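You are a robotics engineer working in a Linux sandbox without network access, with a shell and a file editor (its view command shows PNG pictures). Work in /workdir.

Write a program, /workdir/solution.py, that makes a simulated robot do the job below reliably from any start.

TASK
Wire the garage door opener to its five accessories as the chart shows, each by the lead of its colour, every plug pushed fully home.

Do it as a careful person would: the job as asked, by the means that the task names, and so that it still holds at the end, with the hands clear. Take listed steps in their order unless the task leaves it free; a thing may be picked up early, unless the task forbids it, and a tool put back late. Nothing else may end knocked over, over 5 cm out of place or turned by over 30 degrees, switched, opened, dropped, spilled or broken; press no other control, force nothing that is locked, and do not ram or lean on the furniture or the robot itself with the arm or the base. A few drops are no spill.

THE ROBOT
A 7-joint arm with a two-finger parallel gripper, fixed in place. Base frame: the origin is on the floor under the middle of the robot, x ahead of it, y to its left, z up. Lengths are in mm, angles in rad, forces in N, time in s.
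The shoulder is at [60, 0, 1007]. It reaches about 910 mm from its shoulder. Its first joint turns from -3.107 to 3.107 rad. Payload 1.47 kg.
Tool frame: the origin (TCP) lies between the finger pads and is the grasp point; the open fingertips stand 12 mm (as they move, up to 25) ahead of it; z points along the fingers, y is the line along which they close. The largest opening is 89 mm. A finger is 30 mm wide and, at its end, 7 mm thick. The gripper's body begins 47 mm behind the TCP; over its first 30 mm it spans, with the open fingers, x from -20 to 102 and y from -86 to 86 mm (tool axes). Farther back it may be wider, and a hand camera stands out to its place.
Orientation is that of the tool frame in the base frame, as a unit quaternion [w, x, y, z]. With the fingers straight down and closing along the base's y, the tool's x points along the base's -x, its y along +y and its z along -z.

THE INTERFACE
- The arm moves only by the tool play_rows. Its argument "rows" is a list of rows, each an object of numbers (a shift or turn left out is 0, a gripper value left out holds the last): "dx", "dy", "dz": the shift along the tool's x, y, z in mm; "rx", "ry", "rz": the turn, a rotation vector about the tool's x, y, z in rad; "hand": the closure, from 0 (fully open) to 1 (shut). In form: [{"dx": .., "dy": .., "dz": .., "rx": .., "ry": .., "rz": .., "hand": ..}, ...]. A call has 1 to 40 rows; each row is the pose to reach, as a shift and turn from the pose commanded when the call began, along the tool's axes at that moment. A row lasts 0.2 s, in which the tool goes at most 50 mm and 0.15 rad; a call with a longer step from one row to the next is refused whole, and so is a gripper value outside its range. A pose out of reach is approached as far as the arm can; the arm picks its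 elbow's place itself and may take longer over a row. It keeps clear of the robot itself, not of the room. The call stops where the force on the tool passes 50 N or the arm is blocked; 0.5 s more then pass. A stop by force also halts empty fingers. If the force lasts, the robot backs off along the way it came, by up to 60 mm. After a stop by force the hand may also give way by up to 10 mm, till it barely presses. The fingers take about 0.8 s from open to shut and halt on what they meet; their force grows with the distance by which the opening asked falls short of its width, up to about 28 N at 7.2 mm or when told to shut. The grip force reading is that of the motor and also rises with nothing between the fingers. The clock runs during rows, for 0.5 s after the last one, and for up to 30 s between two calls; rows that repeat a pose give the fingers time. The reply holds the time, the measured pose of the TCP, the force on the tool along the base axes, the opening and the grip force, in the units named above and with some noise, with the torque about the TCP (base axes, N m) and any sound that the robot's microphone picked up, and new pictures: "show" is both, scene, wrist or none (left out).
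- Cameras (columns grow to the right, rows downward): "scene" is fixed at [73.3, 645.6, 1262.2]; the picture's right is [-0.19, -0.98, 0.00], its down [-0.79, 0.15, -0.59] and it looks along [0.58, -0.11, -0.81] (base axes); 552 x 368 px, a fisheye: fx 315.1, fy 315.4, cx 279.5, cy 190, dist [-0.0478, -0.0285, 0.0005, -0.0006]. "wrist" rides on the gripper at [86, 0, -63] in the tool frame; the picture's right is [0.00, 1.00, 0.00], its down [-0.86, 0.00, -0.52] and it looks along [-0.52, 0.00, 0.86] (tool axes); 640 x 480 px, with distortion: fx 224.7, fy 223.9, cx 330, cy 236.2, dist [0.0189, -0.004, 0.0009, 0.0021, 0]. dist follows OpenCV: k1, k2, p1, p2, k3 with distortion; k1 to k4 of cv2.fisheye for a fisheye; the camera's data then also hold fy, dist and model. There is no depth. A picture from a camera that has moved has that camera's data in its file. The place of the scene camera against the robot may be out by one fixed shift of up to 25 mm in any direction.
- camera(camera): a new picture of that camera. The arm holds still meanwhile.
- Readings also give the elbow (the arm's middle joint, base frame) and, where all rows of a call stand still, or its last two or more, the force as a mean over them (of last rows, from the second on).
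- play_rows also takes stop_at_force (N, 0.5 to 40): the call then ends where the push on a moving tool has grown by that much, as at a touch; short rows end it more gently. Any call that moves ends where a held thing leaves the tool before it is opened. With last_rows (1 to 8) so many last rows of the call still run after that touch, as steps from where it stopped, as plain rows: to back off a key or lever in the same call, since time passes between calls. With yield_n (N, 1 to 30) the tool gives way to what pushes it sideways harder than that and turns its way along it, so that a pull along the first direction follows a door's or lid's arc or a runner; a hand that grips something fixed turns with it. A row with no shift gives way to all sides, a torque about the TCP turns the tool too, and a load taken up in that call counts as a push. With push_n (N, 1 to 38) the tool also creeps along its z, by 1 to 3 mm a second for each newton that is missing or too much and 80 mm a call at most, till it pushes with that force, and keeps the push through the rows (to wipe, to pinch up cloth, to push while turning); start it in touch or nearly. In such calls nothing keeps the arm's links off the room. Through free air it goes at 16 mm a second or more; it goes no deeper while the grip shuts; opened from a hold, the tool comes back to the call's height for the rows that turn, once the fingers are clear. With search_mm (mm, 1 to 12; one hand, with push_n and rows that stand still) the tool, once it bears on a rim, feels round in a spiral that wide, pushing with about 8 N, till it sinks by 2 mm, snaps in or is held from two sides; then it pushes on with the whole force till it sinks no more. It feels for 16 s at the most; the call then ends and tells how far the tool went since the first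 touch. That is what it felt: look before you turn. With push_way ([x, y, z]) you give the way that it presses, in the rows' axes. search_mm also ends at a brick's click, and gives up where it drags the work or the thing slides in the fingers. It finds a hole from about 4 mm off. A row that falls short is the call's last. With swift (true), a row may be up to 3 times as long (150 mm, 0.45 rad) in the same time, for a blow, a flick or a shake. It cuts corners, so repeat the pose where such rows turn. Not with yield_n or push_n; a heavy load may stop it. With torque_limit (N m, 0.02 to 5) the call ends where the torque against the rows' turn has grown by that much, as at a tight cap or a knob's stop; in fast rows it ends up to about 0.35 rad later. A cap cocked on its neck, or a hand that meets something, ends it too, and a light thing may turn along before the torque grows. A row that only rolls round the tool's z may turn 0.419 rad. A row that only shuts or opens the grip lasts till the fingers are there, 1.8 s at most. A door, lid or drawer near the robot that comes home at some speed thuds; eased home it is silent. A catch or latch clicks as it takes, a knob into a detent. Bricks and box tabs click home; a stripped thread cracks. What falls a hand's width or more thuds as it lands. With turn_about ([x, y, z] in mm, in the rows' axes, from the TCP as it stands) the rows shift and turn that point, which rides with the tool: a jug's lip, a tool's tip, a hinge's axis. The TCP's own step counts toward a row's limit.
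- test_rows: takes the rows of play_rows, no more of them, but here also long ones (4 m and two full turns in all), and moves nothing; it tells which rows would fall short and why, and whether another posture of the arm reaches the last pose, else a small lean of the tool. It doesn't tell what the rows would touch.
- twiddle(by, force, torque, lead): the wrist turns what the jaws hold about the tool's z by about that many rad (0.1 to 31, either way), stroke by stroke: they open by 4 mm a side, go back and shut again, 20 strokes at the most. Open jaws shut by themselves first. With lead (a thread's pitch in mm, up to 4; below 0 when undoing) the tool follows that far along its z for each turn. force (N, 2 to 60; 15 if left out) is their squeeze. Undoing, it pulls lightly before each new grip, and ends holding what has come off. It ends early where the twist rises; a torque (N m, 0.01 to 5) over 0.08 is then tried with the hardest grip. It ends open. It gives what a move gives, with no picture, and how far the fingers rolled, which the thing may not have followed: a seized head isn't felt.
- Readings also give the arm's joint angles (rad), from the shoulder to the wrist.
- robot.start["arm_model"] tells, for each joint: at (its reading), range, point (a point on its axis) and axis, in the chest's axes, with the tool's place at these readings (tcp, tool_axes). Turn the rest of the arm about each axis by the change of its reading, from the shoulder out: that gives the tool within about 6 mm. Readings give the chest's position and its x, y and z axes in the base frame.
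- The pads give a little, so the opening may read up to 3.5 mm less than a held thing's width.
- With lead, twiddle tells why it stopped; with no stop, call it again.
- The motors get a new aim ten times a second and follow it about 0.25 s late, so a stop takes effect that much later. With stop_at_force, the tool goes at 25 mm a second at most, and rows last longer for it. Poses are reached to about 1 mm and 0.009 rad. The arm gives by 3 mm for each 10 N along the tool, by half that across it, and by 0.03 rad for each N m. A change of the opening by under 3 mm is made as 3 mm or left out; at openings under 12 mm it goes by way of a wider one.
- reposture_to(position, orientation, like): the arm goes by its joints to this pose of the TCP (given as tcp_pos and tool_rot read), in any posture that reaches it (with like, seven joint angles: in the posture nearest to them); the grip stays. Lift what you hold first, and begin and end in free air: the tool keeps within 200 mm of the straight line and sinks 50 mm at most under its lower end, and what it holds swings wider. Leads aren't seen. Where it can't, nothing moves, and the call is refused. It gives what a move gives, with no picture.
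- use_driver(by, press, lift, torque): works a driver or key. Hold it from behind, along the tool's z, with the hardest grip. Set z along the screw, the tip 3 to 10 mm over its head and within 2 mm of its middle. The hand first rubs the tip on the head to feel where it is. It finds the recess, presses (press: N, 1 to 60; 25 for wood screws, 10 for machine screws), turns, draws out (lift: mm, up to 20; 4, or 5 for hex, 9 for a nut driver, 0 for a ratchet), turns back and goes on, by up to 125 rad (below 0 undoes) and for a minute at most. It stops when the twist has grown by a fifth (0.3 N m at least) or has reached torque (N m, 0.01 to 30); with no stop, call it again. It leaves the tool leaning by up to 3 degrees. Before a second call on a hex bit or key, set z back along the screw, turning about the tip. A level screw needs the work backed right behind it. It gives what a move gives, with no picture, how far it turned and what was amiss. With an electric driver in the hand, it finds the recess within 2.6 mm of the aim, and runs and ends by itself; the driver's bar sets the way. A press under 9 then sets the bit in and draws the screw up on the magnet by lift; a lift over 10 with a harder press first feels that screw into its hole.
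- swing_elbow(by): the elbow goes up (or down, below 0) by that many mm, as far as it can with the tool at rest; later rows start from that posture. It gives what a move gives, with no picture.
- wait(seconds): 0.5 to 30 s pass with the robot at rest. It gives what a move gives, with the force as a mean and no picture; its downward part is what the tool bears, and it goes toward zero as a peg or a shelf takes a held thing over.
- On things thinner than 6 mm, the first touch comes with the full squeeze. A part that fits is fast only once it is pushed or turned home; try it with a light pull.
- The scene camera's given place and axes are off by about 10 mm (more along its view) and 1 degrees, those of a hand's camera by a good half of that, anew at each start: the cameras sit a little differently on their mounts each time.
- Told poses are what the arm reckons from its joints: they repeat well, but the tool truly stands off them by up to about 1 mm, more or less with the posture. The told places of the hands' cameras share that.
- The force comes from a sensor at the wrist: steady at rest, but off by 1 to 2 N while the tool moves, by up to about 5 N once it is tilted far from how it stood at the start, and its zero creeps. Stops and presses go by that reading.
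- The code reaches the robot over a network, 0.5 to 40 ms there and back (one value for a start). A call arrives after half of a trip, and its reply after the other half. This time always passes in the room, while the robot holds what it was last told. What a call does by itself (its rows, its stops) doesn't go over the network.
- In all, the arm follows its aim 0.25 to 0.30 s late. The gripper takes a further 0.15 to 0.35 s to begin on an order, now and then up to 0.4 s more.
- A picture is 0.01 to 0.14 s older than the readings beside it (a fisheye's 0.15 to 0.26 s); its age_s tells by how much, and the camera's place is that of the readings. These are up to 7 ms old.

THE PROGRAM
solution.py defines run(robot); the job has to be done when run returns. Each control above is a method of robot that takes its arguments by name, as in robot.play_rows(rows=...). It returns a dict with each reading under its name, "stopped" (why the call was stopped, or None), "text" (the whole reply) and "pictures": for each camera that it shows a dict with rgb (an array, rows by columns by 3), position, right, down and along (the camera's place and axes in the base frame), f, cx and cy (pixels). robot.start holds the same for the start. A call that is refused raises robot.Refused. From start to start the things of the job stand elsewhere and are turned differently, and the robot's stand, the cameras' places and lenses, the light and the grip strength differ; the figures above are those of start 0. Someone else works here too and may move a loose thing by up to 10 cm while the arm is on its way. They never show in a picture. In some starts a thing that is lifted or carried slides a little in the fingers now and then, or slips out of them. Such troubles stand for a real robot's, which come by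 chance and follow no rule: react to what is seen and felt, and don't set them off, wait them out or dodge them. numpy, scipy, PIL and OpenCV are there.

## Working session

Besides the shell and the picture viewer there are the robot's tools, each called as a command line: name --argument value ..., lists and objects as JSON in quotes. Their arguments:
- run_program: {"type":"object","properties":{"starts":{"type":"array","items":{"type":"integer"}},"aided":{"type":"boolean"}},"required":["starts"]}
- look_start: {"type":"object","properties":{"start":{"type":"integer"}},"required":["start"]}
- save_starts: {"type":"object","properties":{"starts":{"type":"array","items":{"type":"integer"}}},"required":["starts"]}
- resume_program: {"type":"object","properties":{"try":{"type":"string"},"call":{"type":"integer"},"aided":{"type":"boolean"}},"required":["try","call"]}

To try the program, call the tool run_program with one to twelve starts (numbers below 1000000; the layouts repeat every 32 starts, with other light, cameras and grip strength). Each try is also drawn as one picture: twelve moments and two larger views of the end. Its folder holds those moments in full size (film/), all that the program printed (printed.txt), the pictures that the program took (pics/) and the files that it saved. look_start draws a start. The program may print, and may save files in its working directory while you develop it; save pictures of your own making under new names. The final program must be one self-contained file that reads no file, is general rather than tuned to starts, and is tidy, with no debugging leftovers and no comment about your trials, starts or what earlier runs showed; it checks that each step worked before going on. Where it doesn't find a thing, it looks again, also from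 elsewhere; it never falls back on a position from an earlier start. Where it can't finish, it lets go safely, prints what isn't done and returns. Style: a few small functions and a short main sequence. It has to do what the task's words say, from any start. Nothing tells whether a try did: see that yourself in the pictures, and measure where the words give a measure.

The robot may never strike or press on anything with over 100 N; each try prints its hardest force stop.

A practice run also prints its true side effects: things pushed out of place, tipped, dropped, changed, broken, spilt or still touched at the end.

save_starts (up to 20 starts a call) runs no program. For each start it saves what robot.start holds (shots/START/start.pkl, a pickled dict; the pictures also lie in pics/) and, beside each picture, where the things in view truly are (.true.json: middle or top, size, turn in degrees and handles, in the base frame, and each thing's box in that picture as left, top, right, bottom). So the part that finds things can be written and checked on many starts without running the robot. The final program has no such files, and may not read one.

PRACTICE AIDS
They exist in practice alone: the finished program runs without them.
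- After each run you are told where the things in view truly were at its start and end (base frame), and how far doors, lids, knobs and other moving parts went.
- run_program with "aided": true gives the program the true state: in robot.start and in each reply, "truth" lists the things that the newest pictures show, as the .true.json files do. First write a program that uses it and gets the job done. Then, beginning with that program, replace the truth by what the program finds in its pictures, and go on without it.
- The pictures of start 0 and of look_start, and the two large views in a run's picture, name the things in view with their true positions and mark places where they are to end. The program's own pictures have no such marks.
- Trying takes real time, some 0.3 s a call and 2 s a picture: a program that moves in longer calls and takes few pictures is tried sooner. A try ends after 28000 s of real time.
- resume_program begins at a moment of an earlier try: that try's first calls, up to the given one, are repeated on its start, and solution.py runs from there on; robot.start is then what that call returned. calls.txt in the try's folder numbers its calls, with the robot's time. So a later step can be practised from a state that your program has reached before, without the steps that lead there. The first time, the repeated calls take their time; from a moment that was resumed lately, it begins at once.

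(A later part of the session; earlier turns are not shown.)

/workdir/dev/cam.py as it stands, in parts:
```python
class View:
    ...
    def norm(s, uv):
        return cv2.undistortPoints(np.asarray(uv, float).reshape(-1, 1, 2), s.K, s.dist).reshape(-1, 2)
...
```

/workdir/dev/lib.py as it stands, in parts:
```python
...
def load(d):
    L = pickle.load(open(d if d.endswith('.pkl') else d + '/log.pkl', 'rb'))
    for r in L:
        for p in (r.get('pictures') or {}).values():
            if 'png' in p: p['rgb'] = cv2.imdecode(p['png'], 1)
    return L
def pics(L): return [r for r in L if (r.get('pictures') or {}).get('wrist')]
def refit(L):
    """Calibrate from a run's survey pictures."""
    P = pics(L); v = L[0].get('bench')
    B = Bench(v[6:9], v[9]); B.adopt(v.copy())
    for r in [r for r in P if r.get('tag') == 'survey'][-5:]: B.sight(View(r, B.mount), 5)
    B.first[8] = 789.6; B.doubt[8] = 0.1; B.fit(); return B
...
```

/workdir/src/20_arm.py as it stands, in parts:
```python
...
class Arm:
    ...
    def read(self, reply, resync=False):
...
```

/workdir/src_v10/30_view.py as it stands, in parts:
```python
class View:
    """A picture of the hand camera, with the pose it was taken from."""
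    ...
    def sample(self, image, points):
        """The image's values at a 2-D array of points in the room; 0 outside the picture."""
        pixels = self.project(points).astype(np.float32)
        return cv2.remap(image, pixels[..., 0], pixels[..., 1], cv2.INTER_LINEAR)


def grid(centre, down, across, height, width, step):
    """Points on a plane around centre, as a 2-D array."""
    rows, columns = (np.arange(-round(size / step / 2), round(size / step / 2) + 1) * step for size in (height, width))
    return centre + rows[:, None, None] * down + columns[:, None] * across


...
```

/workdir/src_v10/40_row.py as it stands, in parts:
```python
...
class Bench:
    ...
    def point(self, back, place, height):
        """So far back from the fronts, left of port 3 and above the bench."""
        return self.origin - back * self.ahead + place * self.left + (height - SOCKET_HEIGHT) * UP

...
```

```bash
cd /workdir; cat src/80_main.py
```

```text
def look_down(arm, bench, back, place):
    """A sight of the bench from above: the view and its colours."""
    position = arm.kinematics.nearer(bench.point(back, place, 220), 600)
    arm.prepare([(position, attitude(bench.yaw, -0.15))], bench.level + CLEAR)
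    view = arm.look(bench.mount)
    return view, paint(view, bench)


def overview(arm, bench, colour, count):
    """Look from one place after another till count loose plugs of a colour show. Returns the best sight and its plugs."""
    middle, found = np.mean([SOCKETS[name][0] for name in CHART[colour]]), []
    for back, side in ((60, 0), (170, 0), (100, 170), (100, -170), (200, 90), (200, -90)):
        TAG('over', colour)  #D
        sight = look_down(arm, bench, back, middle + side)
        plugs = find_plugs(*sight, colour, bench, bench.point(back + 60, middle + side, 0), 260)
        found.append((sight, [plug for plug in plugs if plug.score > 0.42][:count]))
        if sum(plug.score > 0.55 for plug in plugs) >= count:
            break
    return max(found, key=lambda option: sum(plug.score for plug in option[1]))


def approach(arm, bench, plug, target, height):
    """Go above a plug in a posture that also reaches the target. Returns the grip that allows it, or None."""
    toward = np.copysign(1, wrap(bench.yaw - plug.yaw))
    for skew, tilt in itertools.product(SKEWS((0, 0.3, 0.6, -0.3)), (TILT, 0.4)):
        grip = Grip(bench, plug, tilt, skew * toward)
        above = grip.position + 100 * UP - max(0, 60 - bench.locate(grip.position)[0]) * bench.ahead, grip.rotation
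        poses = route(bench, grip.pose, grip.rotation.T @ (plug.centre - grip.position), target, tilt, height)
        poses.append((poses[-1][0] + STANDOFF * bench.ahead, poses[-1][1]))
        if grip.clears_devices() and arm.prepare([above, grip.pose, *poses], bench.level + CLEAR):
            return grip
    return None


def look_closely(arm, bench, plug):
    """The sight from above a plug, and the plug as it shows there; None if it has gone."""
    TAG('close', plug.colour)  #D
    view = arm.look(bench.mount)
    shares = paint(view, bench)
    seen = [near for near in find_plugs(view, shares, plug.colour, bench, plug.centre, 12) if near.ahead @ plug.ahead > 0.95]
    if seen and seen[0].score > min(0.6, plug.score):
        return (view, shares), seen[0]
    own = shares[plug.colour]
    D('  weak close view', [round(float(near.score), 2) for near in seen], refine(view, own, own - shares["wood"], plug).score)  #D
    return (view, shares), plug if refine(view, own, own - shares["wood"], plug).score > 0.1 else None


def pick(arm, bench, sight, plug, target, height):
    """Grip a plug for carrying it to the target. Returns its middle in the tool frame and the tool's tilt, or None."""
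    grip = approach(arm, bench, plug, target, height)
    D('  way', grip and grip.tilt, grip and round(float(grip.skew), 1), arm.joints)  #D
    close, plug = look_closely(arm, bench, plug) if grip else (None, None)
    if plug is None:
        return None
    grip = Grip(bench, plug, grip.tilt, grip.skew)
    entry = choose_entry([sight, close], plug, grip)
    D('  clutter', grip.clutter([obstacles(*s, plug) for s in (sight, close)], 24), 'entry', entry @ plug.ahead, entry @ plug.left, grip.clutter([obstacles(*s, plug) for s in (sight, close)], 15, entry), 'score', plug.score)  #D
    if not take(arm, bench, plug, grip, entry):
        let_go(arm, bench)
        return None
    held = arm.rotation.T @ (np.r_[plug.centre[:2], bench.level + THICK / 2] - arm.position) * [1, 0, 1]
    if entry.any():
        arm.move(arm.aim[0] + entry + UP, step=5, stop_at_force=6)
    return held, grip.tilt


def park(arm, bench, sight, plug):
    """Lay a plug in its lead's lane. Tells whether it could be gripped."""
    spot = clear_spot(sight, bench, plug, LANES[plug.colour])
    D('  park at', bench.locate(spot.centre)[:2].round())  #D
    hold = pick(arm, bench, sight, plug, spot, 35)
    if hold:
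        lay_down(arm, bench, hold[0], spot, hold[1], 35)
    return bool(hold)


def connect(arm, bench, sight, plug, name, filled):
    """One attempt to bring a plug home in a socket; if that fails, it is laid down. Tells whether it could be gripped."""
    second = any(socket in filled for socket in CHART[plug.colour])
    height = 110 if second else 75
    target = Plug(plug.colour, bench.sockets[name] - (STANDOFF + BODY / 2) * bench.ahead, bench.yaw)
    hold = pick(arm, bench, sight, plug, target, height)
    if hold is None:
        return False
    held, tilt = hold
    poses = route(bench, arm.aim, held, target, tilt, height)
    if carry(arm, poses):
        state = insert(arm, bench, name, held)
        if state:
            filled[name] = state
            let_go(arm, bench)
            return True
        arm.move(*poses[-1], step=10, stop_at_force=30)
    D('  putting back', arm.reply['stopped'], arm.width, arm.force)  #D
    TAG('back', plug.colour)  #D
    SHOW(arm)  #D
    if arm.width < 3:
        let_go(arm, bench)
    else:
        place = bench.locate(plug.centre)[1]
        lane = LANES[plug.colour] if second else (place - 30, place + 30)
        lay_down(arm, bench, held, clear_spot(sight, bench, plug, lane), tilt, height)
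    return True


def fill(arm, bench, name, filled):
    """Plug one end of a lead into a socket, and leave its other end in its lane. filled maps sockets to their states."""
    colour, place, parkings, misses = COLOURS[name], SOCKETS[name][0], 0, 0
    lane, side = LANES[colour], np.sign(sum(place - SOCKETS[socket][0] for socket in CHART[colour]))
    for _ in range(12):
        loose = sum(socket not in filled for socket in CHART[colour])
        if not loose or name in filled and parkings > 3:
            return
        sight, plugs = overview(arm, bench, colour, loose)
        if not plugs:
            return
        outward = side * sum(plug.left for plug in plugs)
        plugs.sort(key=lambda plug: -plug.centre @ outward)
        spare = bench.locate(plugs[-1].centre)[1]
        D('==', colour, name, 'call', CALL(), [(bench.locate(p.centre)[:2].round(), round(np.degrees(wrap(p.yaw - bench.yaw))), round(float(p.score), 2)) for p in plugs])  #D
        if name in filled and lane[0] - 6 < spare < lane[1] + 6:
            return
        parking = name in filled or len(plugs) == 2 and abs(spare - place) < 36 and parkings < 3
        plug = plugs[-1 if parking else 0]
        parkings += parking
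        if misses == 2:
            tug(arm, bench, sight, plug, lane)
            misses = 0
        elif park(arm, bench, sight, plug) if parking else connect(arm, bench, sight, plug, name, filled):
            misses = 0
        else:
            misses += 1


def inspect(arm, bench, name):
    """The gap between the front and the body of the plug that shows in a socket; None if there is none."""
    colour, home = COLOURS[name], bench.sockets[name] - BODY / 2 * bench.ahead
    arm.prepare([(bench.point(45, SOCKETS[name][0], 170), attitude(bench.yaw, 0.1))], bench.level + CLEAR)
    TAG('final', name)  #D
    view = arm.look(bench.mount)
    shares = paint(view, bench)
    plug = refine(view, shares[colour], shares[colour] - shares["wood"], Plug(colour, home, bench.yaw))
    gap, aside, _ = bench.locate(plug.centre) - bench.locate(home)
    D('check', name, plug.score, np.array([gap, aside]))  #D
    return gap if plug.score > 0.4 and abs(aside) < 4 and gap < 16 else None


def verify(arm, bench, filled):
    """Look at every socket, press doubtful plugs home, and bring filled up to date."""
    popped, arm.sounds = "pop" in arm.sounds, []
    D('== final', popped)  #D
    for name in sorted(SOCKETS, key=SOCKETS.get):
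        gap = inspect(arm, bench, name)
        if gap is None:
            filled.pop(name, None)
        elif gap > 3.3 or popped or filled.get(name) != HOME:
            position, rotation = press_pose(bench, bench.sockets[name])
            poses = [(position + 90 * UP - 20 * bench.ahead, rotation), (position + 15 * bench.ahead, rotation)]
            filled[name] = LOOSE
            if arm.prepare(poses, bench.level + CLEAR):
                arm.move(opening=OPENING)
                filled[name] = press(arm, bench, bench.sockets[name])
                let_go(arm, bench)


def wire(arm, bench, filled):
    """Go through all sockets and check them, till all plugs are home."""
    for _ in range(3):
        for name in ORDER:
            fill(arm, bench, name, filled)
        verify(arm, bench, filled)
        if all(filled.get(name) == HOME for name in SOCKETS) and "pop" not in arm.sounds:
            return


def main(robot):
    arm, filled = Arm(robot), {}
    TAG('survey')  #D
    bench = survey(arm)
    if bench is None:
        print("Not done: the opener and its accessories were not found.")
        return
    BENCH(bench)  #D
    arm.move(opening=OPENING)
    try:
        wire(arm, bench, filled)
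    except robot.Refused as refusal:
        print("The robot refused a move:", refusal)
        let_go(arm, bench)
    missing = [f"{name} ({filled.get(name, 'empty')})" for name in SOCKETS if filled.get(name) != HOME]
    print("Not done: " + ", ".join(missing) if missing else "All ten plugs are home.")
```

```bash
cd /workdir; cat dev/plan.py dev/lib.py dev/devhead.py dev/sum.py; cat dev/run_look.py
```

```text
exec(open('/workdir/dev/lib.py').read())
# usage: plan.py cols step run:sel ... ; top-down rectified views (bench frame), env BOX=place0,place1,back0,back1
cols=int(sys.argv[1]); step=float(sys.argv[2]); ims=[]
p0,p1,b0,b1=map(float,os.environ.get('BOX','130,-400,-10,290').split(','))
for arg in sys.argv[3:]:
    run,sel=arg.split(':'); L=load('/workdir/runs/'+run.replace('/','_start')); B=refit(L)
    def want(r):
        for s in sel.split(','):
            if s[0].isdigit():
                a,b=(s.split('-')*2)[:2] if '-' not in s else s.split('-')
                if int(a)<=r.get('call',0)<=int(b) and r.get('tag','')[:4] in ('over','clos','fina'): return True
            elif r.get('tag','').startswith(s): return True
    for r in filter(want,pics(L)):
        v=View(r,B.mount); P=grid(B.point((b0+b1)/2,(p0+p1)/2,5),-B.ahead,-B.left,b1-b0,p0-p1,step)
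        im=np.ascontiguousarray((255*(v.sample(v.rgb,P)/255.)**0.8).astype(np.uint8)[...,::-1])
        cv2.putText(im,f"{run[4:]}:{r.get('call',0)} {r.get('tag','')}",(3,im.shape[0]-5),0,0.5,(255,0,255),1); ims.append(im)
while len(ims)%cols: ims.append(ims[0]*0)
cv2.imwrite('/workdir/view/a.png',np.vstack([np.hstack(ims[i:i+cols]) for i in range(0,len(ims),cols)]))
import glob, pickle, time, sys, os
for f in sorted(glob.glob('/workdir/src/[0-8]*.py')): exec(compile(open(f).read(), f, 'exec'))
np.set_printoptions(precision=2, suppress=True, linewidth=220)
def load(d):
    L = pickle.load(open(d if d.endswith('.pkl') else d + '/log.pkl', 'rb'))
    for r in L:
        for p in (r.get('pictures') or {}).values():
            if 'png' in p: p['rgb'] = cv2.imdecode(p['png'], 1)
    return L
def pics(L): return [r for r in L if (r.get('pictures') or {}).get('wrist')]
def refit(L):
    """Calibrate from a run's survey pictures."""
    P = pics(L); v = L[0].get('bench')
    B = Bench(v[6:9], v[9]); B.adopt(v.copy())
    for r in [r for r in P if r.get('tag') == 'survey'][-5:]: B.sight(View(r, B.mount), 5)
    B.first[8] = 789.6; B.doubt[8] = 0.1; B.fit(); return B
def true_plugs(r):
    out = []
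    for t in r['truth']:
        if t['name'].endswith('plug'):
            c = t['name'].split()[0]; yaw = np.radians(t['yaw'] + 90)
            out.append((c, np.array(t['centre']) + (t['size'][2] / 2 - TIP[c] - 16.3) * axes(yaw)[0], yaw, t['tilt']))
    return out

import pickle, time
np.set_printoptions(precision=2, suppress=True, linewidth=220)
class Rec:
    """Development wrapper: logs all replies."""
    def __init__(s, robot):
        s.r = robot; s.start = robot.start; s.Refused = robot.Refused; s.log = [dict(robot.start)]; s.tag = ''; s.n = 0; s.truth = robot.start.get('truth')
    def __getattr__(s, name):
        def call(**kw):
            try: r = getattr(s.r, name)(**kw)
            except s.Refused as e:
                D('REFUSED', name, e); raise
            s.n += 1
            d = dict(r); d['tag'] = s.tag; d['call'] = s.n; d['name'] = name
            if d.get('pictures'): s.truth = d.get('truth')
            s.log.append(d)
            odd = {k: v for k, v in r.items() if k not in ('stopped', 'text', 't', 'tcp_pos', 'tool_rot', 'contact_force', 'mean force', 'ft_torque', 'gripper_width', 'gripper_force', 'joint angles', 'elbow', "joints allow a turn about the tool's z of", 'chest position', 'chest axes', 'truth', 'pictures', 'stops so far') and not str(v).startswith('the force on the tool changed by')}
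            odd.pop('taken', None)
            if odd: D('  note', s.n, odd)
            return r
        return call
    def save(s):
        for d in s.log:
            for p in (d.get('pictures') or {}).values():
                p2 = dict(p); p2['png'] = cv2.imencode('.png', p2.pop('rgb'))[1]; d['pictures'] = dict(d['pictures']); d['pictures'][[k for k, v in d['pictures'].items() if v is p][0]] = p2
        pickle.dump(s.log, open('log.pkl', 'wb')); open('dbg.txt', 'w').write('\n'.join(DBG))
DBG = []
def D(*a):
    DBG.append(' '.join(f'{x:.2f}' if isinstance(x, (float, np.floating)) else str(x) for x in a))
NL = [0, 0]
def LIMIT(x):
    NL[0] += 1; return 13 if 'press' in FORCED and NL[0] % 3 == 0 else x
def SKEWS(x):
    NL[1] += 1; return ((0.6, -0.3, 0.3, -0.6)[NL[1] // 3 % 4],) + x if 'skew' in FORCED and NL[1] % 3 == 2 else x
def SHOW(arm): RB.camera(camera='wrist')
import sys,re,glob
only=[a[1:] for a in sys.argv[1:] if a.startswith('-')]
for d in sorted(sum([glob.glob(a) for a in sys.argv[1:] if not a.startswith('-')],[])):
    print('#####',d)
    T=open(d+'/dbg.txt').read().replace('array(','').replace('np.float64','')
    T=re.sub(r"  note \d+ \{'taken': ''\}\n",'',T)
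    T=re.sub(r'  note \d+ \{\'heard\': \'snap\'\}\n','',T); T=re.sub(r'[ ]+',' ',T)
    for blk in T.split('== ')[1:]:
        L=blk.strip().split('\n'); o=[re.sub(r'[\[\]\(\)]|\.(?=[,\]\s])','',L[0]).replace(', ',',').replace(' call ',' #')]
        for l in L[1:]:
            w=l.split()
            if w[0]=='way':
                if w[1]!='0.26' or float(w[2]): o.append(l.split('[')[0].strip())
                elif float(l.split('[')[1].replace(']','').split()[5])<0: o.append('FLIP')
            elif w[0]=='clutter':
                if float(w[1])>0 or float(w[-1])<0.75: o.append(f'cl{float(w[1]):.0f} e{float(w[3]):.0f},{float(w[4]):.0f}:{float(w[5]):.0f} s{w[-1]}')
            elif w[0]=='touched':
                if abs(float(w[2]))>1.2: o.append('touch '+w[2])
            elif w[0]=='width':
                if abs(float(w[1])-15)>0.4: o.append('w '+w[1])
            elif w[0]=='hole':
                if 'None' in l: o.append('nohole')
                if "'true'" in l: o.append('T'+re.sub(r'[\[\]\(\) ]','',l.split("'true',")[1]))
            elif w[0]=='searched': o.append('SEARCH '+w[1]+re.sub(r'(\.\d)\d','\\1',l[l.rindex('['):]))
            elif w[0]=='push':
                P=[x for x in w if ':' in x]
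                if 'SNAP' in l: o.append((f"max{max(int(x.split(':')[1].split(',')[0]) for x in P)} " if P else '')+'OK')
                elif P: o.append('p'+P[-1])
            elif w[0]=='rise':
                if abs(float(w[1]))>2: o.append(l.strip())
            elif w[0]=='caught': o.append(f'c{float(w[1])-float(w[2]):.0f}')
            elif w[0]=='more': o.append('g'+w[1][:-1])
            elif w[0]=='laid': o.append('laid' + ('' if l.endswith('None') else '!'))
            elif w[0]=='check':
                v=l.replace('[',' ').replace(']',' ').split()
                if float(v[-3])<0.55 or abs(float(v[-2]))>2.5: o.append(' '.join(v[1:]))
            elif w[0]=='eased' or 'since the first touch' in l: pass
            else: o.append(l.strip()[:110])
        s=' | '.join(o)
        if 'bad' in only and (re.search(r'OK \| g[-\d.]+$',s) and 'SEARCH' not in s or len(o)==1 or o[-1].startswith('laid') and o[1].startswith('park') and len(o)<5): continue
        if 'nofinal' in only and s.startswith('final'): continue
        print(s)
FORCED = ('press', 'skew')
RB = None
def TAG(*a): RB.tag = ' '.join(a)
def CALL(): return RB.n
def BENCH(b):
    RB.log[0]['bench'] = b.values.copy(); RB.bench = b
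    D('bench', b.mount[:3], b.origin, np.degrees(b.yaw), len(b.sightings))
def TRUE(arm, held, colour):
    if not RB.truth: return ''
    P = [(np.array(t['centre']) + (t['size'][2] / 2 - TIP[colour] - 17.0) * axes(np.radians(t['yaw'] + 90))[0], t['yaw'], t['tilt']) for t in RB.truth if t['name'] == colour + ' plug']
    if not P: return ''
    c = arm.position + arm.rotation @ held; p = min(P, key=lambda p: np.linalg.norm(p[0] - c)); b = RB.bench
    return 'true', (np.array([b.ahead, b.left, UP]) @ (p[0] - c)).round(1), round(np.degrees(wrap(np.radians(p[1] + 90) - b.yaw))), p[2]
def main(robot):
    arm = Arm(robot); TAG('survey'); bench = survey(arm); BENCH(bench); arm.move(opening=OPENING)
    for place in (-270, -90, 90, 270):
        TAG('over', str(place)); look_down(arm, bench, 110, place)
def run(robot):
    global RB
    RB = Rec(robot)
    try: main(RB)
    finally: RB.save()
```

```bash
cd /workdir; BOX=350,-430,-10,300 python3 dev/plan.py 2 0.9 '012/64:over' '012/65:over' && python3 -c "
import cv2; print(cv2.imread('/workdir/view/a.png').shape)"
```

```text
(1380, 1734, 3)
```

View /workdir/view/a.png

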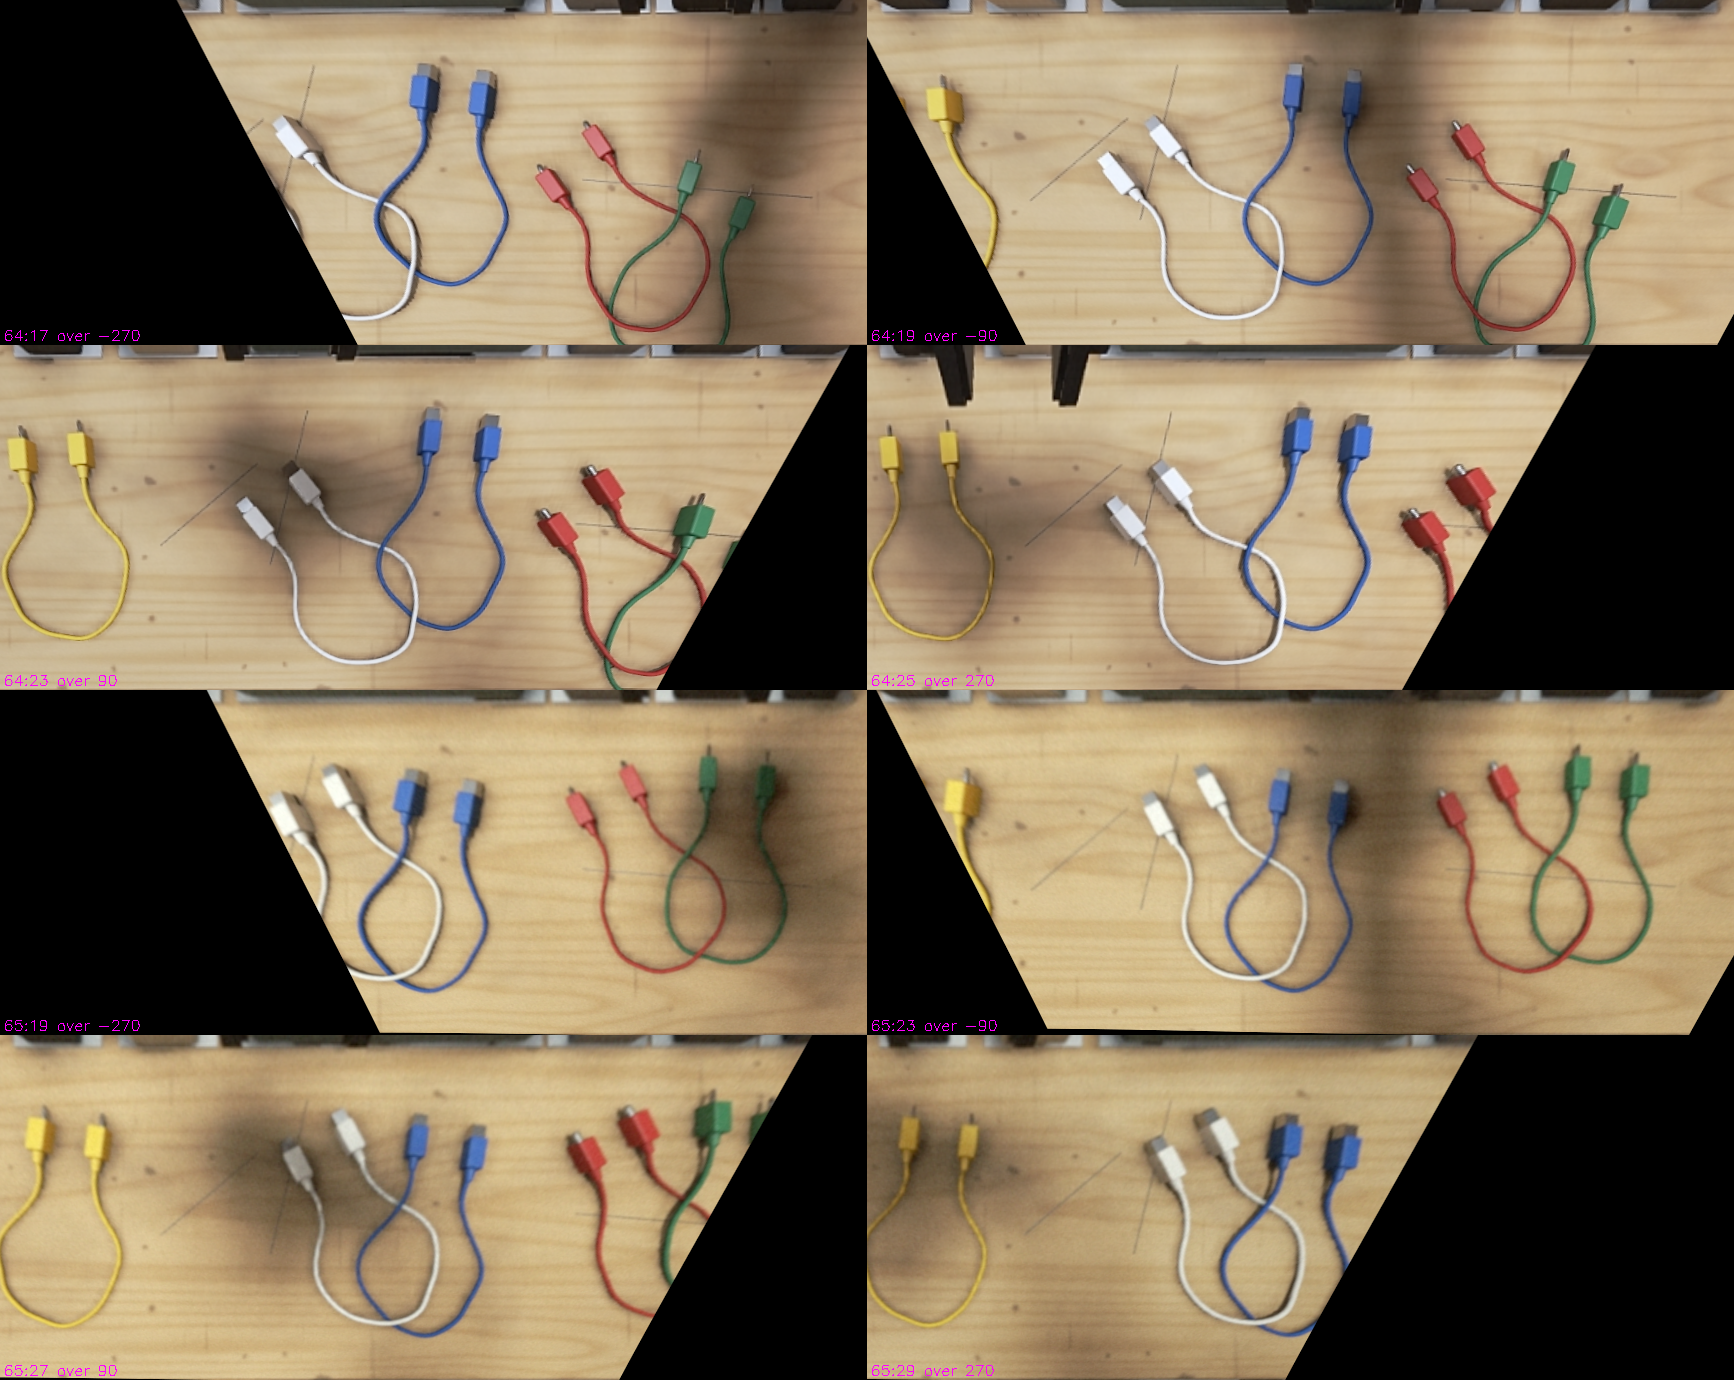

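```bash
cd /workdir; cat > dev/plan2.py <<'E'
exec(open('/workdir/dev/lib.py').read())
# stitched top-down views of the initial state
step=float(sys.argv[2]); cols=int(sys.argv[1]); ims=[]
p0,p1,b0,b1=map(float,os.environ.get('BOX','380,-440,20,340').split(','))
for run in sys.argv[3:]:
    L=load('/workdir/runs/'+run.replace('/','_start')); B=refit(L)
    P=grid(B.point((b0+b1)/2,(p0+p1)/2,3),-B.ahead,-B.left,b1-b0,p0-p1,step); best=np.full(P.shape[:2],1e9); out=np.zeros(P.shape,np.uint8)
    for r in pics(L):
        if not r.get('tag','').startswith('over'): continue
        v=View(r,B.mount); im=v.sample(v.rgb,P); d=np.linalg.norm(P-v.position,axis=-1)+1e4*(im.sum(-1)==0)
        m=d<best; best[m]=d[m]; out[m]=(255*(im/255.)**0.8).astype(np.uint8)[...,::-1][m]
    cv2.putText(out,run,(3,out.shape[0]-5),0,0.5,(255,0,255),1); ims.append(out)
while len(ims)%cols: ims.append(ims[0]*0)
cv2.imwrite('/workdir/view/a.png',np.vstack([np.hstack(ims[i:i+cols]) for i in range(0,len(ims),cols)]))
E
python3 dev/plan2.py 2 0.95 012/66 012/67 012/68 012/69 012/70 012/71 012/72 012/73 012/74 012/75
```

```text
(no output)
```

View /workdir/view/a.png

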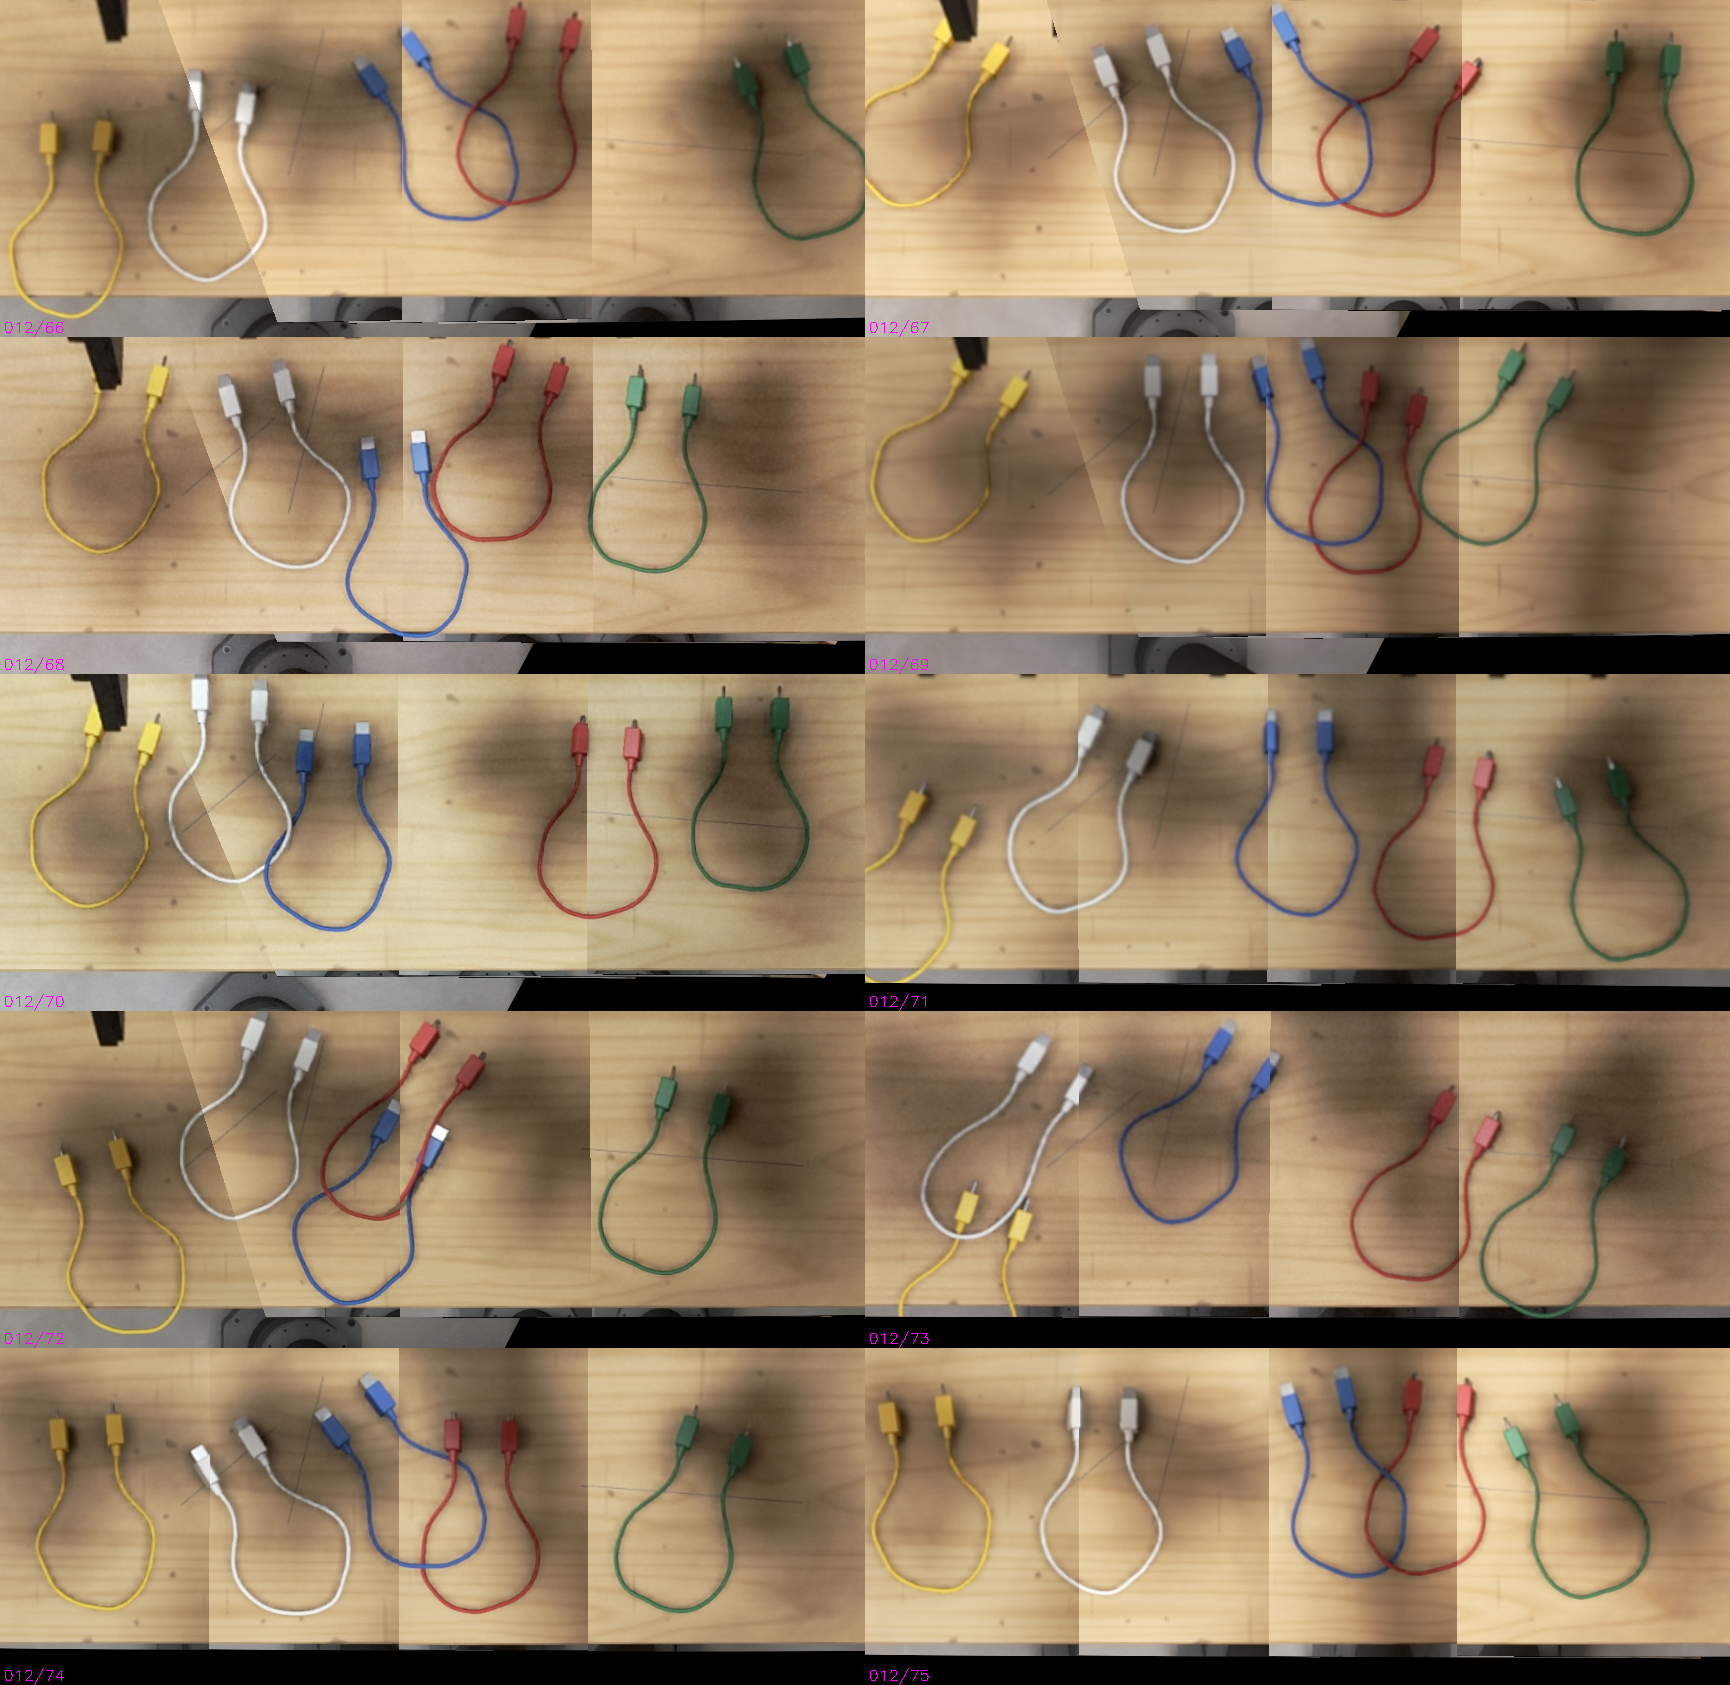

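```bash
cd /workdir; python3 dev/sum.py 'runs/011_start37' -nofinal | cut -c1-260 | head -30; BOX=130,-400,-10,290 python3 dev/plan.py 3 0.95 '011/37:over red,over blue' && python3 -c "
import cv2; im=cv2.imread('/workdir/view/a.png'); print(im.shape); cv2.imwrite('/workdir/view/a.png', im[:1270])"
```

```text
##### runs/011_start37
green beam receiver #15  76,-279,-30,0.96, 51,-234,-30,0.92 | FLIP | T0.9,-0.6,-0.6,-1,90 | p7.4:5,0,-0 | max19 OK | g0.2
green beam receiver #46  49,-245,28,0.93 | park at [ 90. -328.] | way 0.26 -0.60 | touch -1.53 | laid
green beam receiver #64  79,-324,10,0.98
red backup battery #68  91,-143,-14,0.74, 71,-99,-6,0.98 | FLIP | T0.2,0.1,-0.2,-1,90 | rise 2.60 | levelled 6.70 False | p6.7:12,0,-3 | SEARCH 5.45[-19.4 -0.4 -0.2] | max23 OK | g0.8
red backup battery #109  58,-97,29,0.98
white wall control #111  68,107,1,0.85,64,56,0,0.98 | T-2.,-0.1,-1.3,0,90 | p7.9:7,2,-1 | p4.0:14,3,-2 | c8 | max25 OK | pressed -0.59 | g-0.5
white wall control #165 61,60,-31,0.98 | park at [ 90. 125.] | way 0.26 -0.30 | laid
white wall control #181  83,124,-20,0.99
blue port 2 #183 65,1,27,0.97, 50,-48,30,0.93 | FLIP | T0.3,0.2,-0.7,0,90 | p7.2:6,2,-1 | max11 OK | g0.7
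blue port 2 #213  49,-48,36,0.92 | park at [90. -3.] | FLIP | laid!
blue port 2 #232 81,11,54,0.95
green beam receiver #236  79,-323,11,0.96
red port 4 #238 108,-15,78,0.8 | way 0.26 -0.30 | cl188 e-40,-0:4 s0.72 | nohole | T0.4,-0.6,0.1,0,86 | rise 3.60 | levelled 9.28 False | p7.3:11,2,-2 | SEARCH 5.15[-19.1 -0.5 1.1] | max20 OK | g0.3
white wall control #279  84,124,-20,0.99
yellow beam sender #297  50,282,-31,0.99, 78,238,-33,1.0 | T0.1,-0.1,-1.,0,90 | rise 2.10 | p7.4:7,0,-0 | p6.3:14,4,-2 | c8 | max29 OK | pressed -0.36 | g-0.4
yellow beam sender #351  77,238,-27,0.96
white port 3 #353  84,125,-21,0.99 | T-0.9,-0.,-0.8,0,90 | p11.9:14,1,-3 | SEARCH 1.40[-15.4 -0.4 -1.1] | max9 OK | g-1.3
yellow port 1 #381  79,237,-28,0.97 | way 0.26 -0.60 | touch -1.22 | T7.5,-0.6,-1.1,-1,90 | rise 7.60 | levelled 19.60 False | SEARCH 16.71[-30.7 -0.3 -11.8 ] | c6 | p-4.4:30,1,1 | c6 | p-4.1:0,-0,-0 | pressed -4.05
green port 5 #448  78,-323,10,0.96 | FLIP | T0.5,-0.3,-0.9,0,94 | p7.4:10,1,-1 | p7.1:14,2,-2 | c6 | max25 OK | pressed -0.61 | g-0.6
yellow beam sender #552 32,70,-86,0.69 | park at [ 90. 230.] | way None None
yellow beam sender #554 31,70,-85,0.69 | park at [ 90. 230.] | way None None
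yellow beam sender #556 32,70,-88,0.67 | tug [ 62. 118.] cost 8.61 touch 0.02 w 3.60 | tugged False
yellow beam sender #570 126,160,-78,0.66 | park at [110. 233.] | cl64 e-50,0:12 s0.74 | w 0.00
yellow port 1 #585 119,120,-75,0.72 | cl80 e30,-0:4 s0.72 | w 2.70
yellow port 1 #600 128,153,-74,0.72 | way 0.26 -0.30 | cl0 e0,0:0 s0.72 | w 18.40 | nohole | T-4.9,-2.9,9.4,89,111 | p5.5:0,-0,0 | p-3.6:25,-1,5 | c1 | putting back None 14.80 [ 0.7 -0.2 -0.6] | laid!
yellow port 1 #646 120,230,-21,0.99 | T-0.,-0.4,-1.4,0,90 | p7.0:5,1,-1 | max18 OK | g0.2
(3804, 1677, 3)
```

View /workdir/view/a.png

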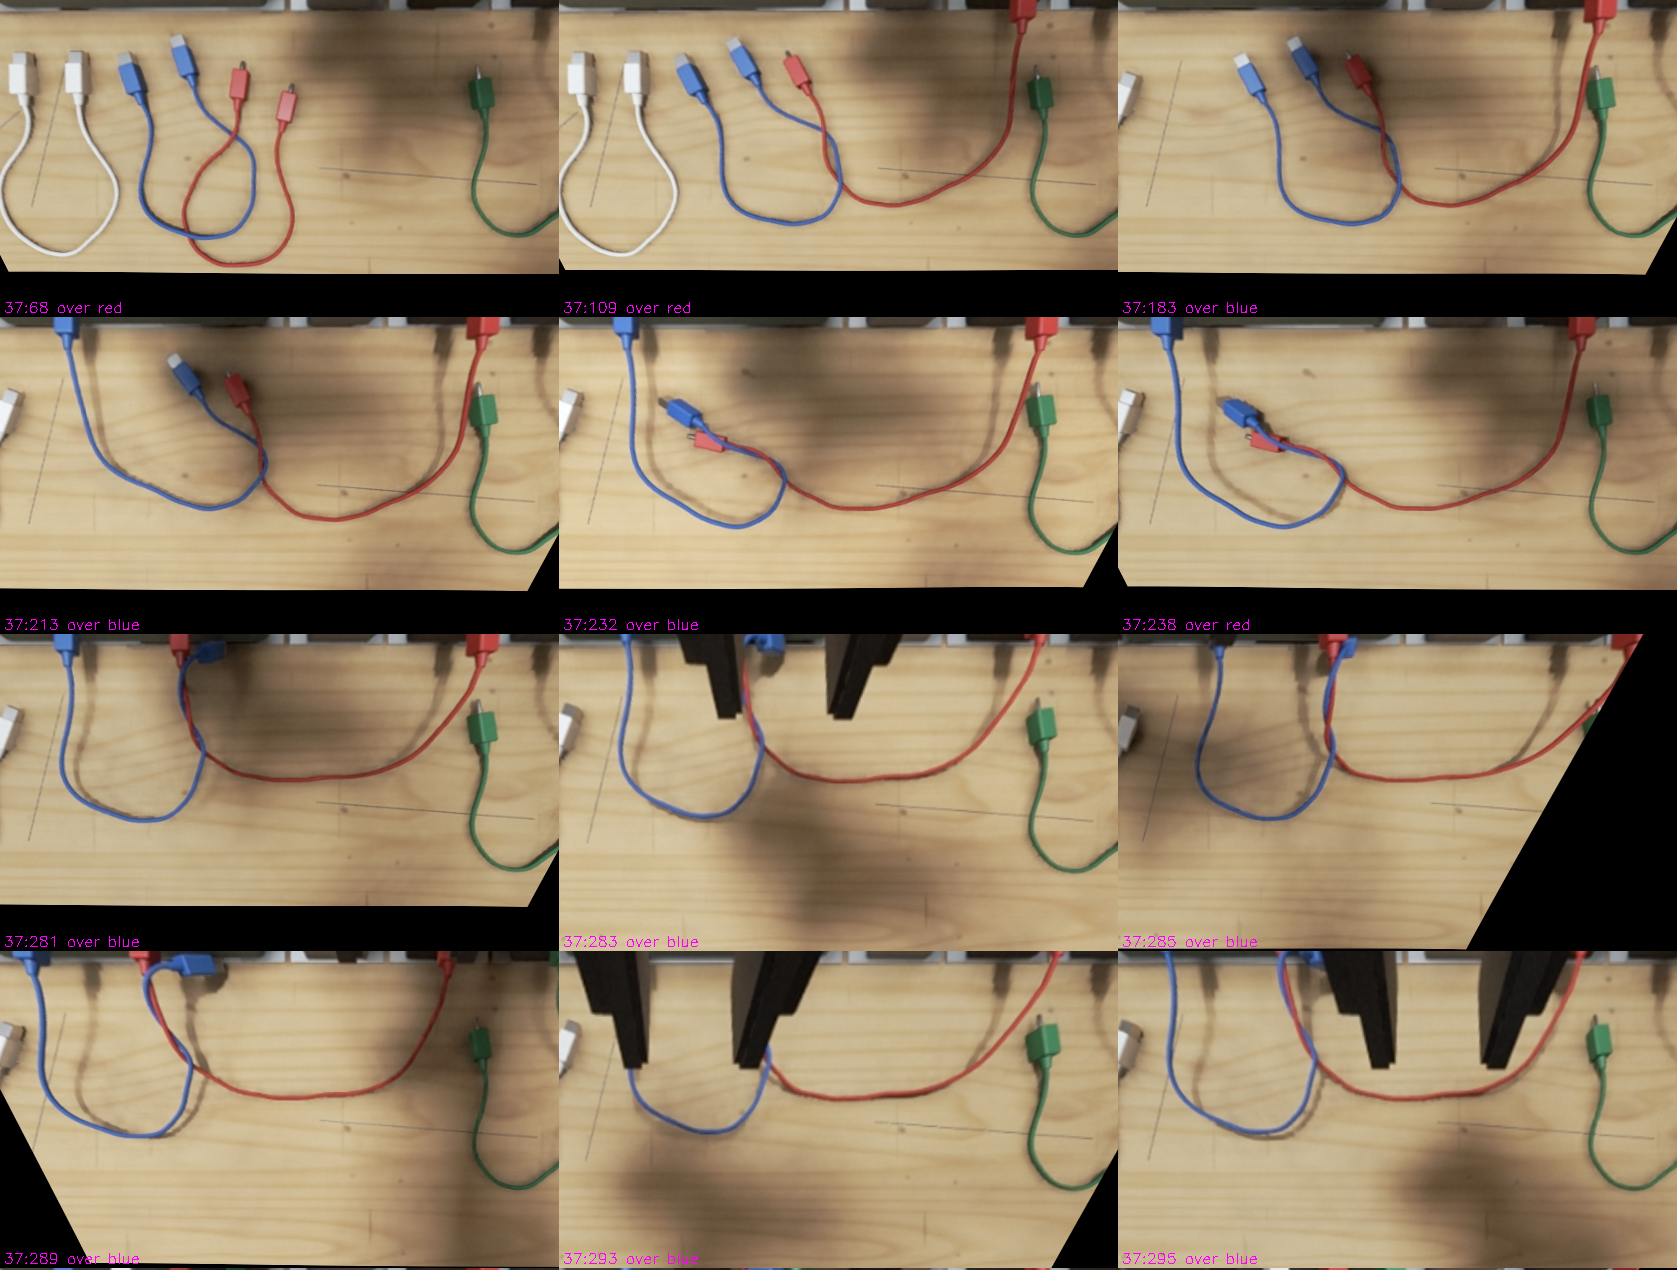

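```bash
cd /workdir; for s in 33 42 43; do python3 dev/sum.py "runs/011_start$s" -nofinal | cut -c1-210 | head -19; done
```

```text
##### runs/011_start33
green beam receiver #21  74,-336,-4,0.88, 67,-286,-2,0.95 | T1.2,-0.3,-1.,0,90 | rise 2.10 | p7.7:6,0,-1 | max19 OK | g1.3
green beam receiver #57  66,-286,-1,0.89 | park at [ 90. -331.] | way 0.26 0.60 | touch -1.59 | laid
green beam receiver #77  80,-326,0,0.96
red backup battery #79  75,-222,26,0.97, 98,-176,28,0.98 | T0.7,0.2,-0.9,0,90 | rise 2.10 | p5.6:13,-1,-3 | SEARCH 3.24[-17.2 -0.0 -0.3] | max14 OK | g0.9
red backup battery #115  98,-175,36,0.96
white wall control #119 107,82,28,0.97,82,36,26,0.98 | REFUSED reposture_to it found no way there; nothing moved | REFUSED reposture_to it found no way there; nothing moved | REFUSED reposture_to it found no wa
white wall control #178 66,23,-19,0.98 | park at [90. 95.] | way 0.26 -0.30 | cl108 e20,-0:0 s0.98 | laid
white wall control #195 88,94,-2,0.87
blue port 2 #199 111,34,-29,0.93, 98,-71,-32,0.83 | T0.,-0.4,-0.,0,87 | rise 3.85 | levelled 9.93 False | p7.0:6,0,-0 | max22 OK | g-0.3
blue port 2 #237  98,-71,-34,0.82 | park at [90. -3.] | laid
blue port 2 #257 81,-9,-8,0.87
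green beam receiver #261  40,-318,27,0.8
red port 4 #263  98,-176,35,0.97 | way 0.26 -0.30 | T1.5,0.8,-0.1,0,90 | p7.2:15,1,-2 | SEARCH 6.17[-20.1 -0.3 -0.7] | c6 | max20 OK | g1.1
white wall control #306 31,76,-21,0.71 | park at [ 90. 125.] | weak close view [] 0.56 | cl0 e0,0:0 s0.71 | laid
white wall control #322  80,119,1,0.85
blue entry keypad #326  76,-11,-23,0.82 | FLIP | T0.5,-0.3,-0.9,0,90 | p7.7:4,0,-1 | p5.4:13,-0,-3 | c5 | max24 OK | pressed -1.41 | g-1.4
yellow beam sender #377  81,310,-6,0.99, 88,259,-7,0.99 | way 0.26 -0.60 | cl4 e0,0:0 s1.00 | touch -1.54 | T3.4,0.2,-0.8,-1,90 | rise 2.60 | levelled 6.70 False | p12.0:11,4,1 | SEARCH 10.24[-24.2 -0.5 -0.5] |
yellow beam sender #418  87,260,-18,0.99
##### runs/011_start42
green beam receiver #15  118,-319,-18,0.93, 101,-272,-20,0.9 | FLIP | T0.8,0.3,-0.6,-1,90 | p9.0:4,-2,-1 | max14 OK | g0.9
green beam receiver #46  93,-277,34,0.83 | park at [ 90. -331.] | way 0.26 -0.60 | touch -1.55 | laid
green beam receiver #66  80,-327,10,0.92
red backup battery #68  105,-104,-3,0.9,104,-53,1,0.99 | FLIP | T-0.1,-0.5,-0.4,0,93 | p2.9:11,-0,-2 | max11 OK | g0.2
red backup battery #97  92,-54,44,0.99 | park at [ 90. -143.] | cl56 e0,0:20 s1.00 | laid
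red backup battery #117  76,-135,16,0.98
white wall control #121 137,183,34,0.99,110,139,31,0.98 | REFUSED reposture_to it found no way there; nothing moved | REFUSED reposture_to it found no way there; nothing moved | REFUSED reposture_to it found no
white wall control #173  93,137,-18,0.98
blue port 2 #177 111,34,64,0.95, 80,-24,57,0.91 | FLIP | T1.3,-0.2,-0.5,1,93 | p8.0:4,-0,-1 | max12 OK | g1.3
blue port 2 #208  71,-23,63,0.91 | park at [90. -3.] | FLIP | laid
blue port 2 #228 84,6,43,0.9
green beam receiver #232  80,-327,8,0.94
red port 4 #234 101,-56,50,0.99 | way 0.26 -0.30 | cl104 e-10,0:12 s1.00 | T1.3,-0.,0.4,0,90 | rise 3.85 | levelled 9.93 False | p7.7:14,1,-2 | SEARCH 3.84[-17.8 -0.1 -0.6] | OK | g3.8
white wall control #269  93,137,-18,0.99
blue entry keypad #273  25,-60,-8,0.81 | FLIP | cl312 e0,-25:0 s0.76 | w 0.00
blue entry keypad #288  23,-56,-7,0.87 | FLIP | cl332 e0,-25:0 s0.79 | w 0.00
blue entry keypad #303  23,-55,-7,0.74 | no tug 0
blue entry keypad #305  23,-55,-6,0.74 | FLIP | cl320 e-0,-25:0 s0.73 | w 0.00
##### runs/011_start43
green beam receiver #19  91,-285,24,0.88, 112,-239,25,0.95 | T-0.6,-0.1,-0.4,0,90 | p8.9:4,1,-2 | max13 OK | g0.9
green beam receiver #50  109,-241,45,0.92 | park at [ 120. -328.] | way 0.26 -0.60 | touch -1.35 | laid
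green beam receiver #70  107,-317,31,0.97
red backup battery #72  72,-191,-8,0.97, 69,-139,-6,0.96 | FLIP | cl12 e0,0:0 s0.97 | T-1.1,-0.3,-0.2,0,90 | p5.5:14,-0,-3 | SEARCH 4.68[-18.6 -0.9 0.0] | max21 OK | g0.3
red backup battery #107  65,-139,7,0.95
white wall control #111  84,181,2,0.98, 85,129,-1,0.99 | T-0.8,-0.3,-0.,0,90 | p5.5:8,1,-1 | p4.7:14,1,-2 | c8 | max30 OK | pressed -0.67 | g-0.7
white wall control #167  85,130,-11,0.99
blue port 2 #171  82,-28,16,0.93, 71,-88,23,0.91 | way 0.26 0.30 | T1.5,-0.5,-0.8,0,90 | p8.0:7,2,-2 | max15 OK | g1.7
blue port 2 #202  36,-104,1,0.95 | park at [90. -3.] | FLIP | cl500 e0,25:0 s0.99 | w 0.00
blue port 2 #217  33,-102,2,0.97 | park at [90. -3.] | FLIP | cl468 e0,25:0 s0.99 | w 0.00
blue port 2 #232  29,-101,3,0.99 | tug [ 114. -121.] cost 570.96 touch 0.40 w 5.30 | tugged False
blue port 2 #250  67,-55,-15,0.95 | park at [90. -3.] | way 0.26 0.30 | laid
green beam receiver #269  106,-318,31,0.98
red port 4 #271 172,-29,83,1.0 | FLIP | cl176 e20,-0:12 s0.99 | T-6.3,-0.4,-0.8,0,90 | rise -2.65 | p3.0:3,2,-0 | p-3.3:16,1,-1 | c6 | p0.6:42,0,-3 | pressed 0.64
white wall control #329  85,130,-11,0.99
blue entry keypad #333  73,-30,-12,0.95 | FLIP | cl40 e-10,0:12 s1.00 | T-0.1,-0.5,-0.9,0,90 | p7.8:4,1,0 | p2.9:14,-0,-1 | c6 | max21 OK | pressed -0.38 | g-0.4
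yellow beam sender #385  90,354,9,0.99, 83,303,7,1.0 | park at [ 90. 255.] | way 0.26 0.60 | cl56 e-20,0:4 s0.87 | touch -1.45 | laid
yellow beam sender #407  90,353,26,0.99, 84,255,2,0.99 | T-0.1,0.1,0.2,0,90 | p6.9:7,1,-1 | max20 OK | g0.4
```

```bash
cd /workdir; BOX=150,-330,-10,270 python3 dev/plan.py 4 1.15 '011/42:68-68,97-97,117-117,177-177,208-208,228-228,234-234,273-273' '011/43:72-72,107-107,171-171,202-202,250-250,269-271,333-333' && python3 -c "
import cv2; im=cv2.imread('/workdir/view/a.png'); print(im.shape)"
```

```text
(980, 1676, 3)
```

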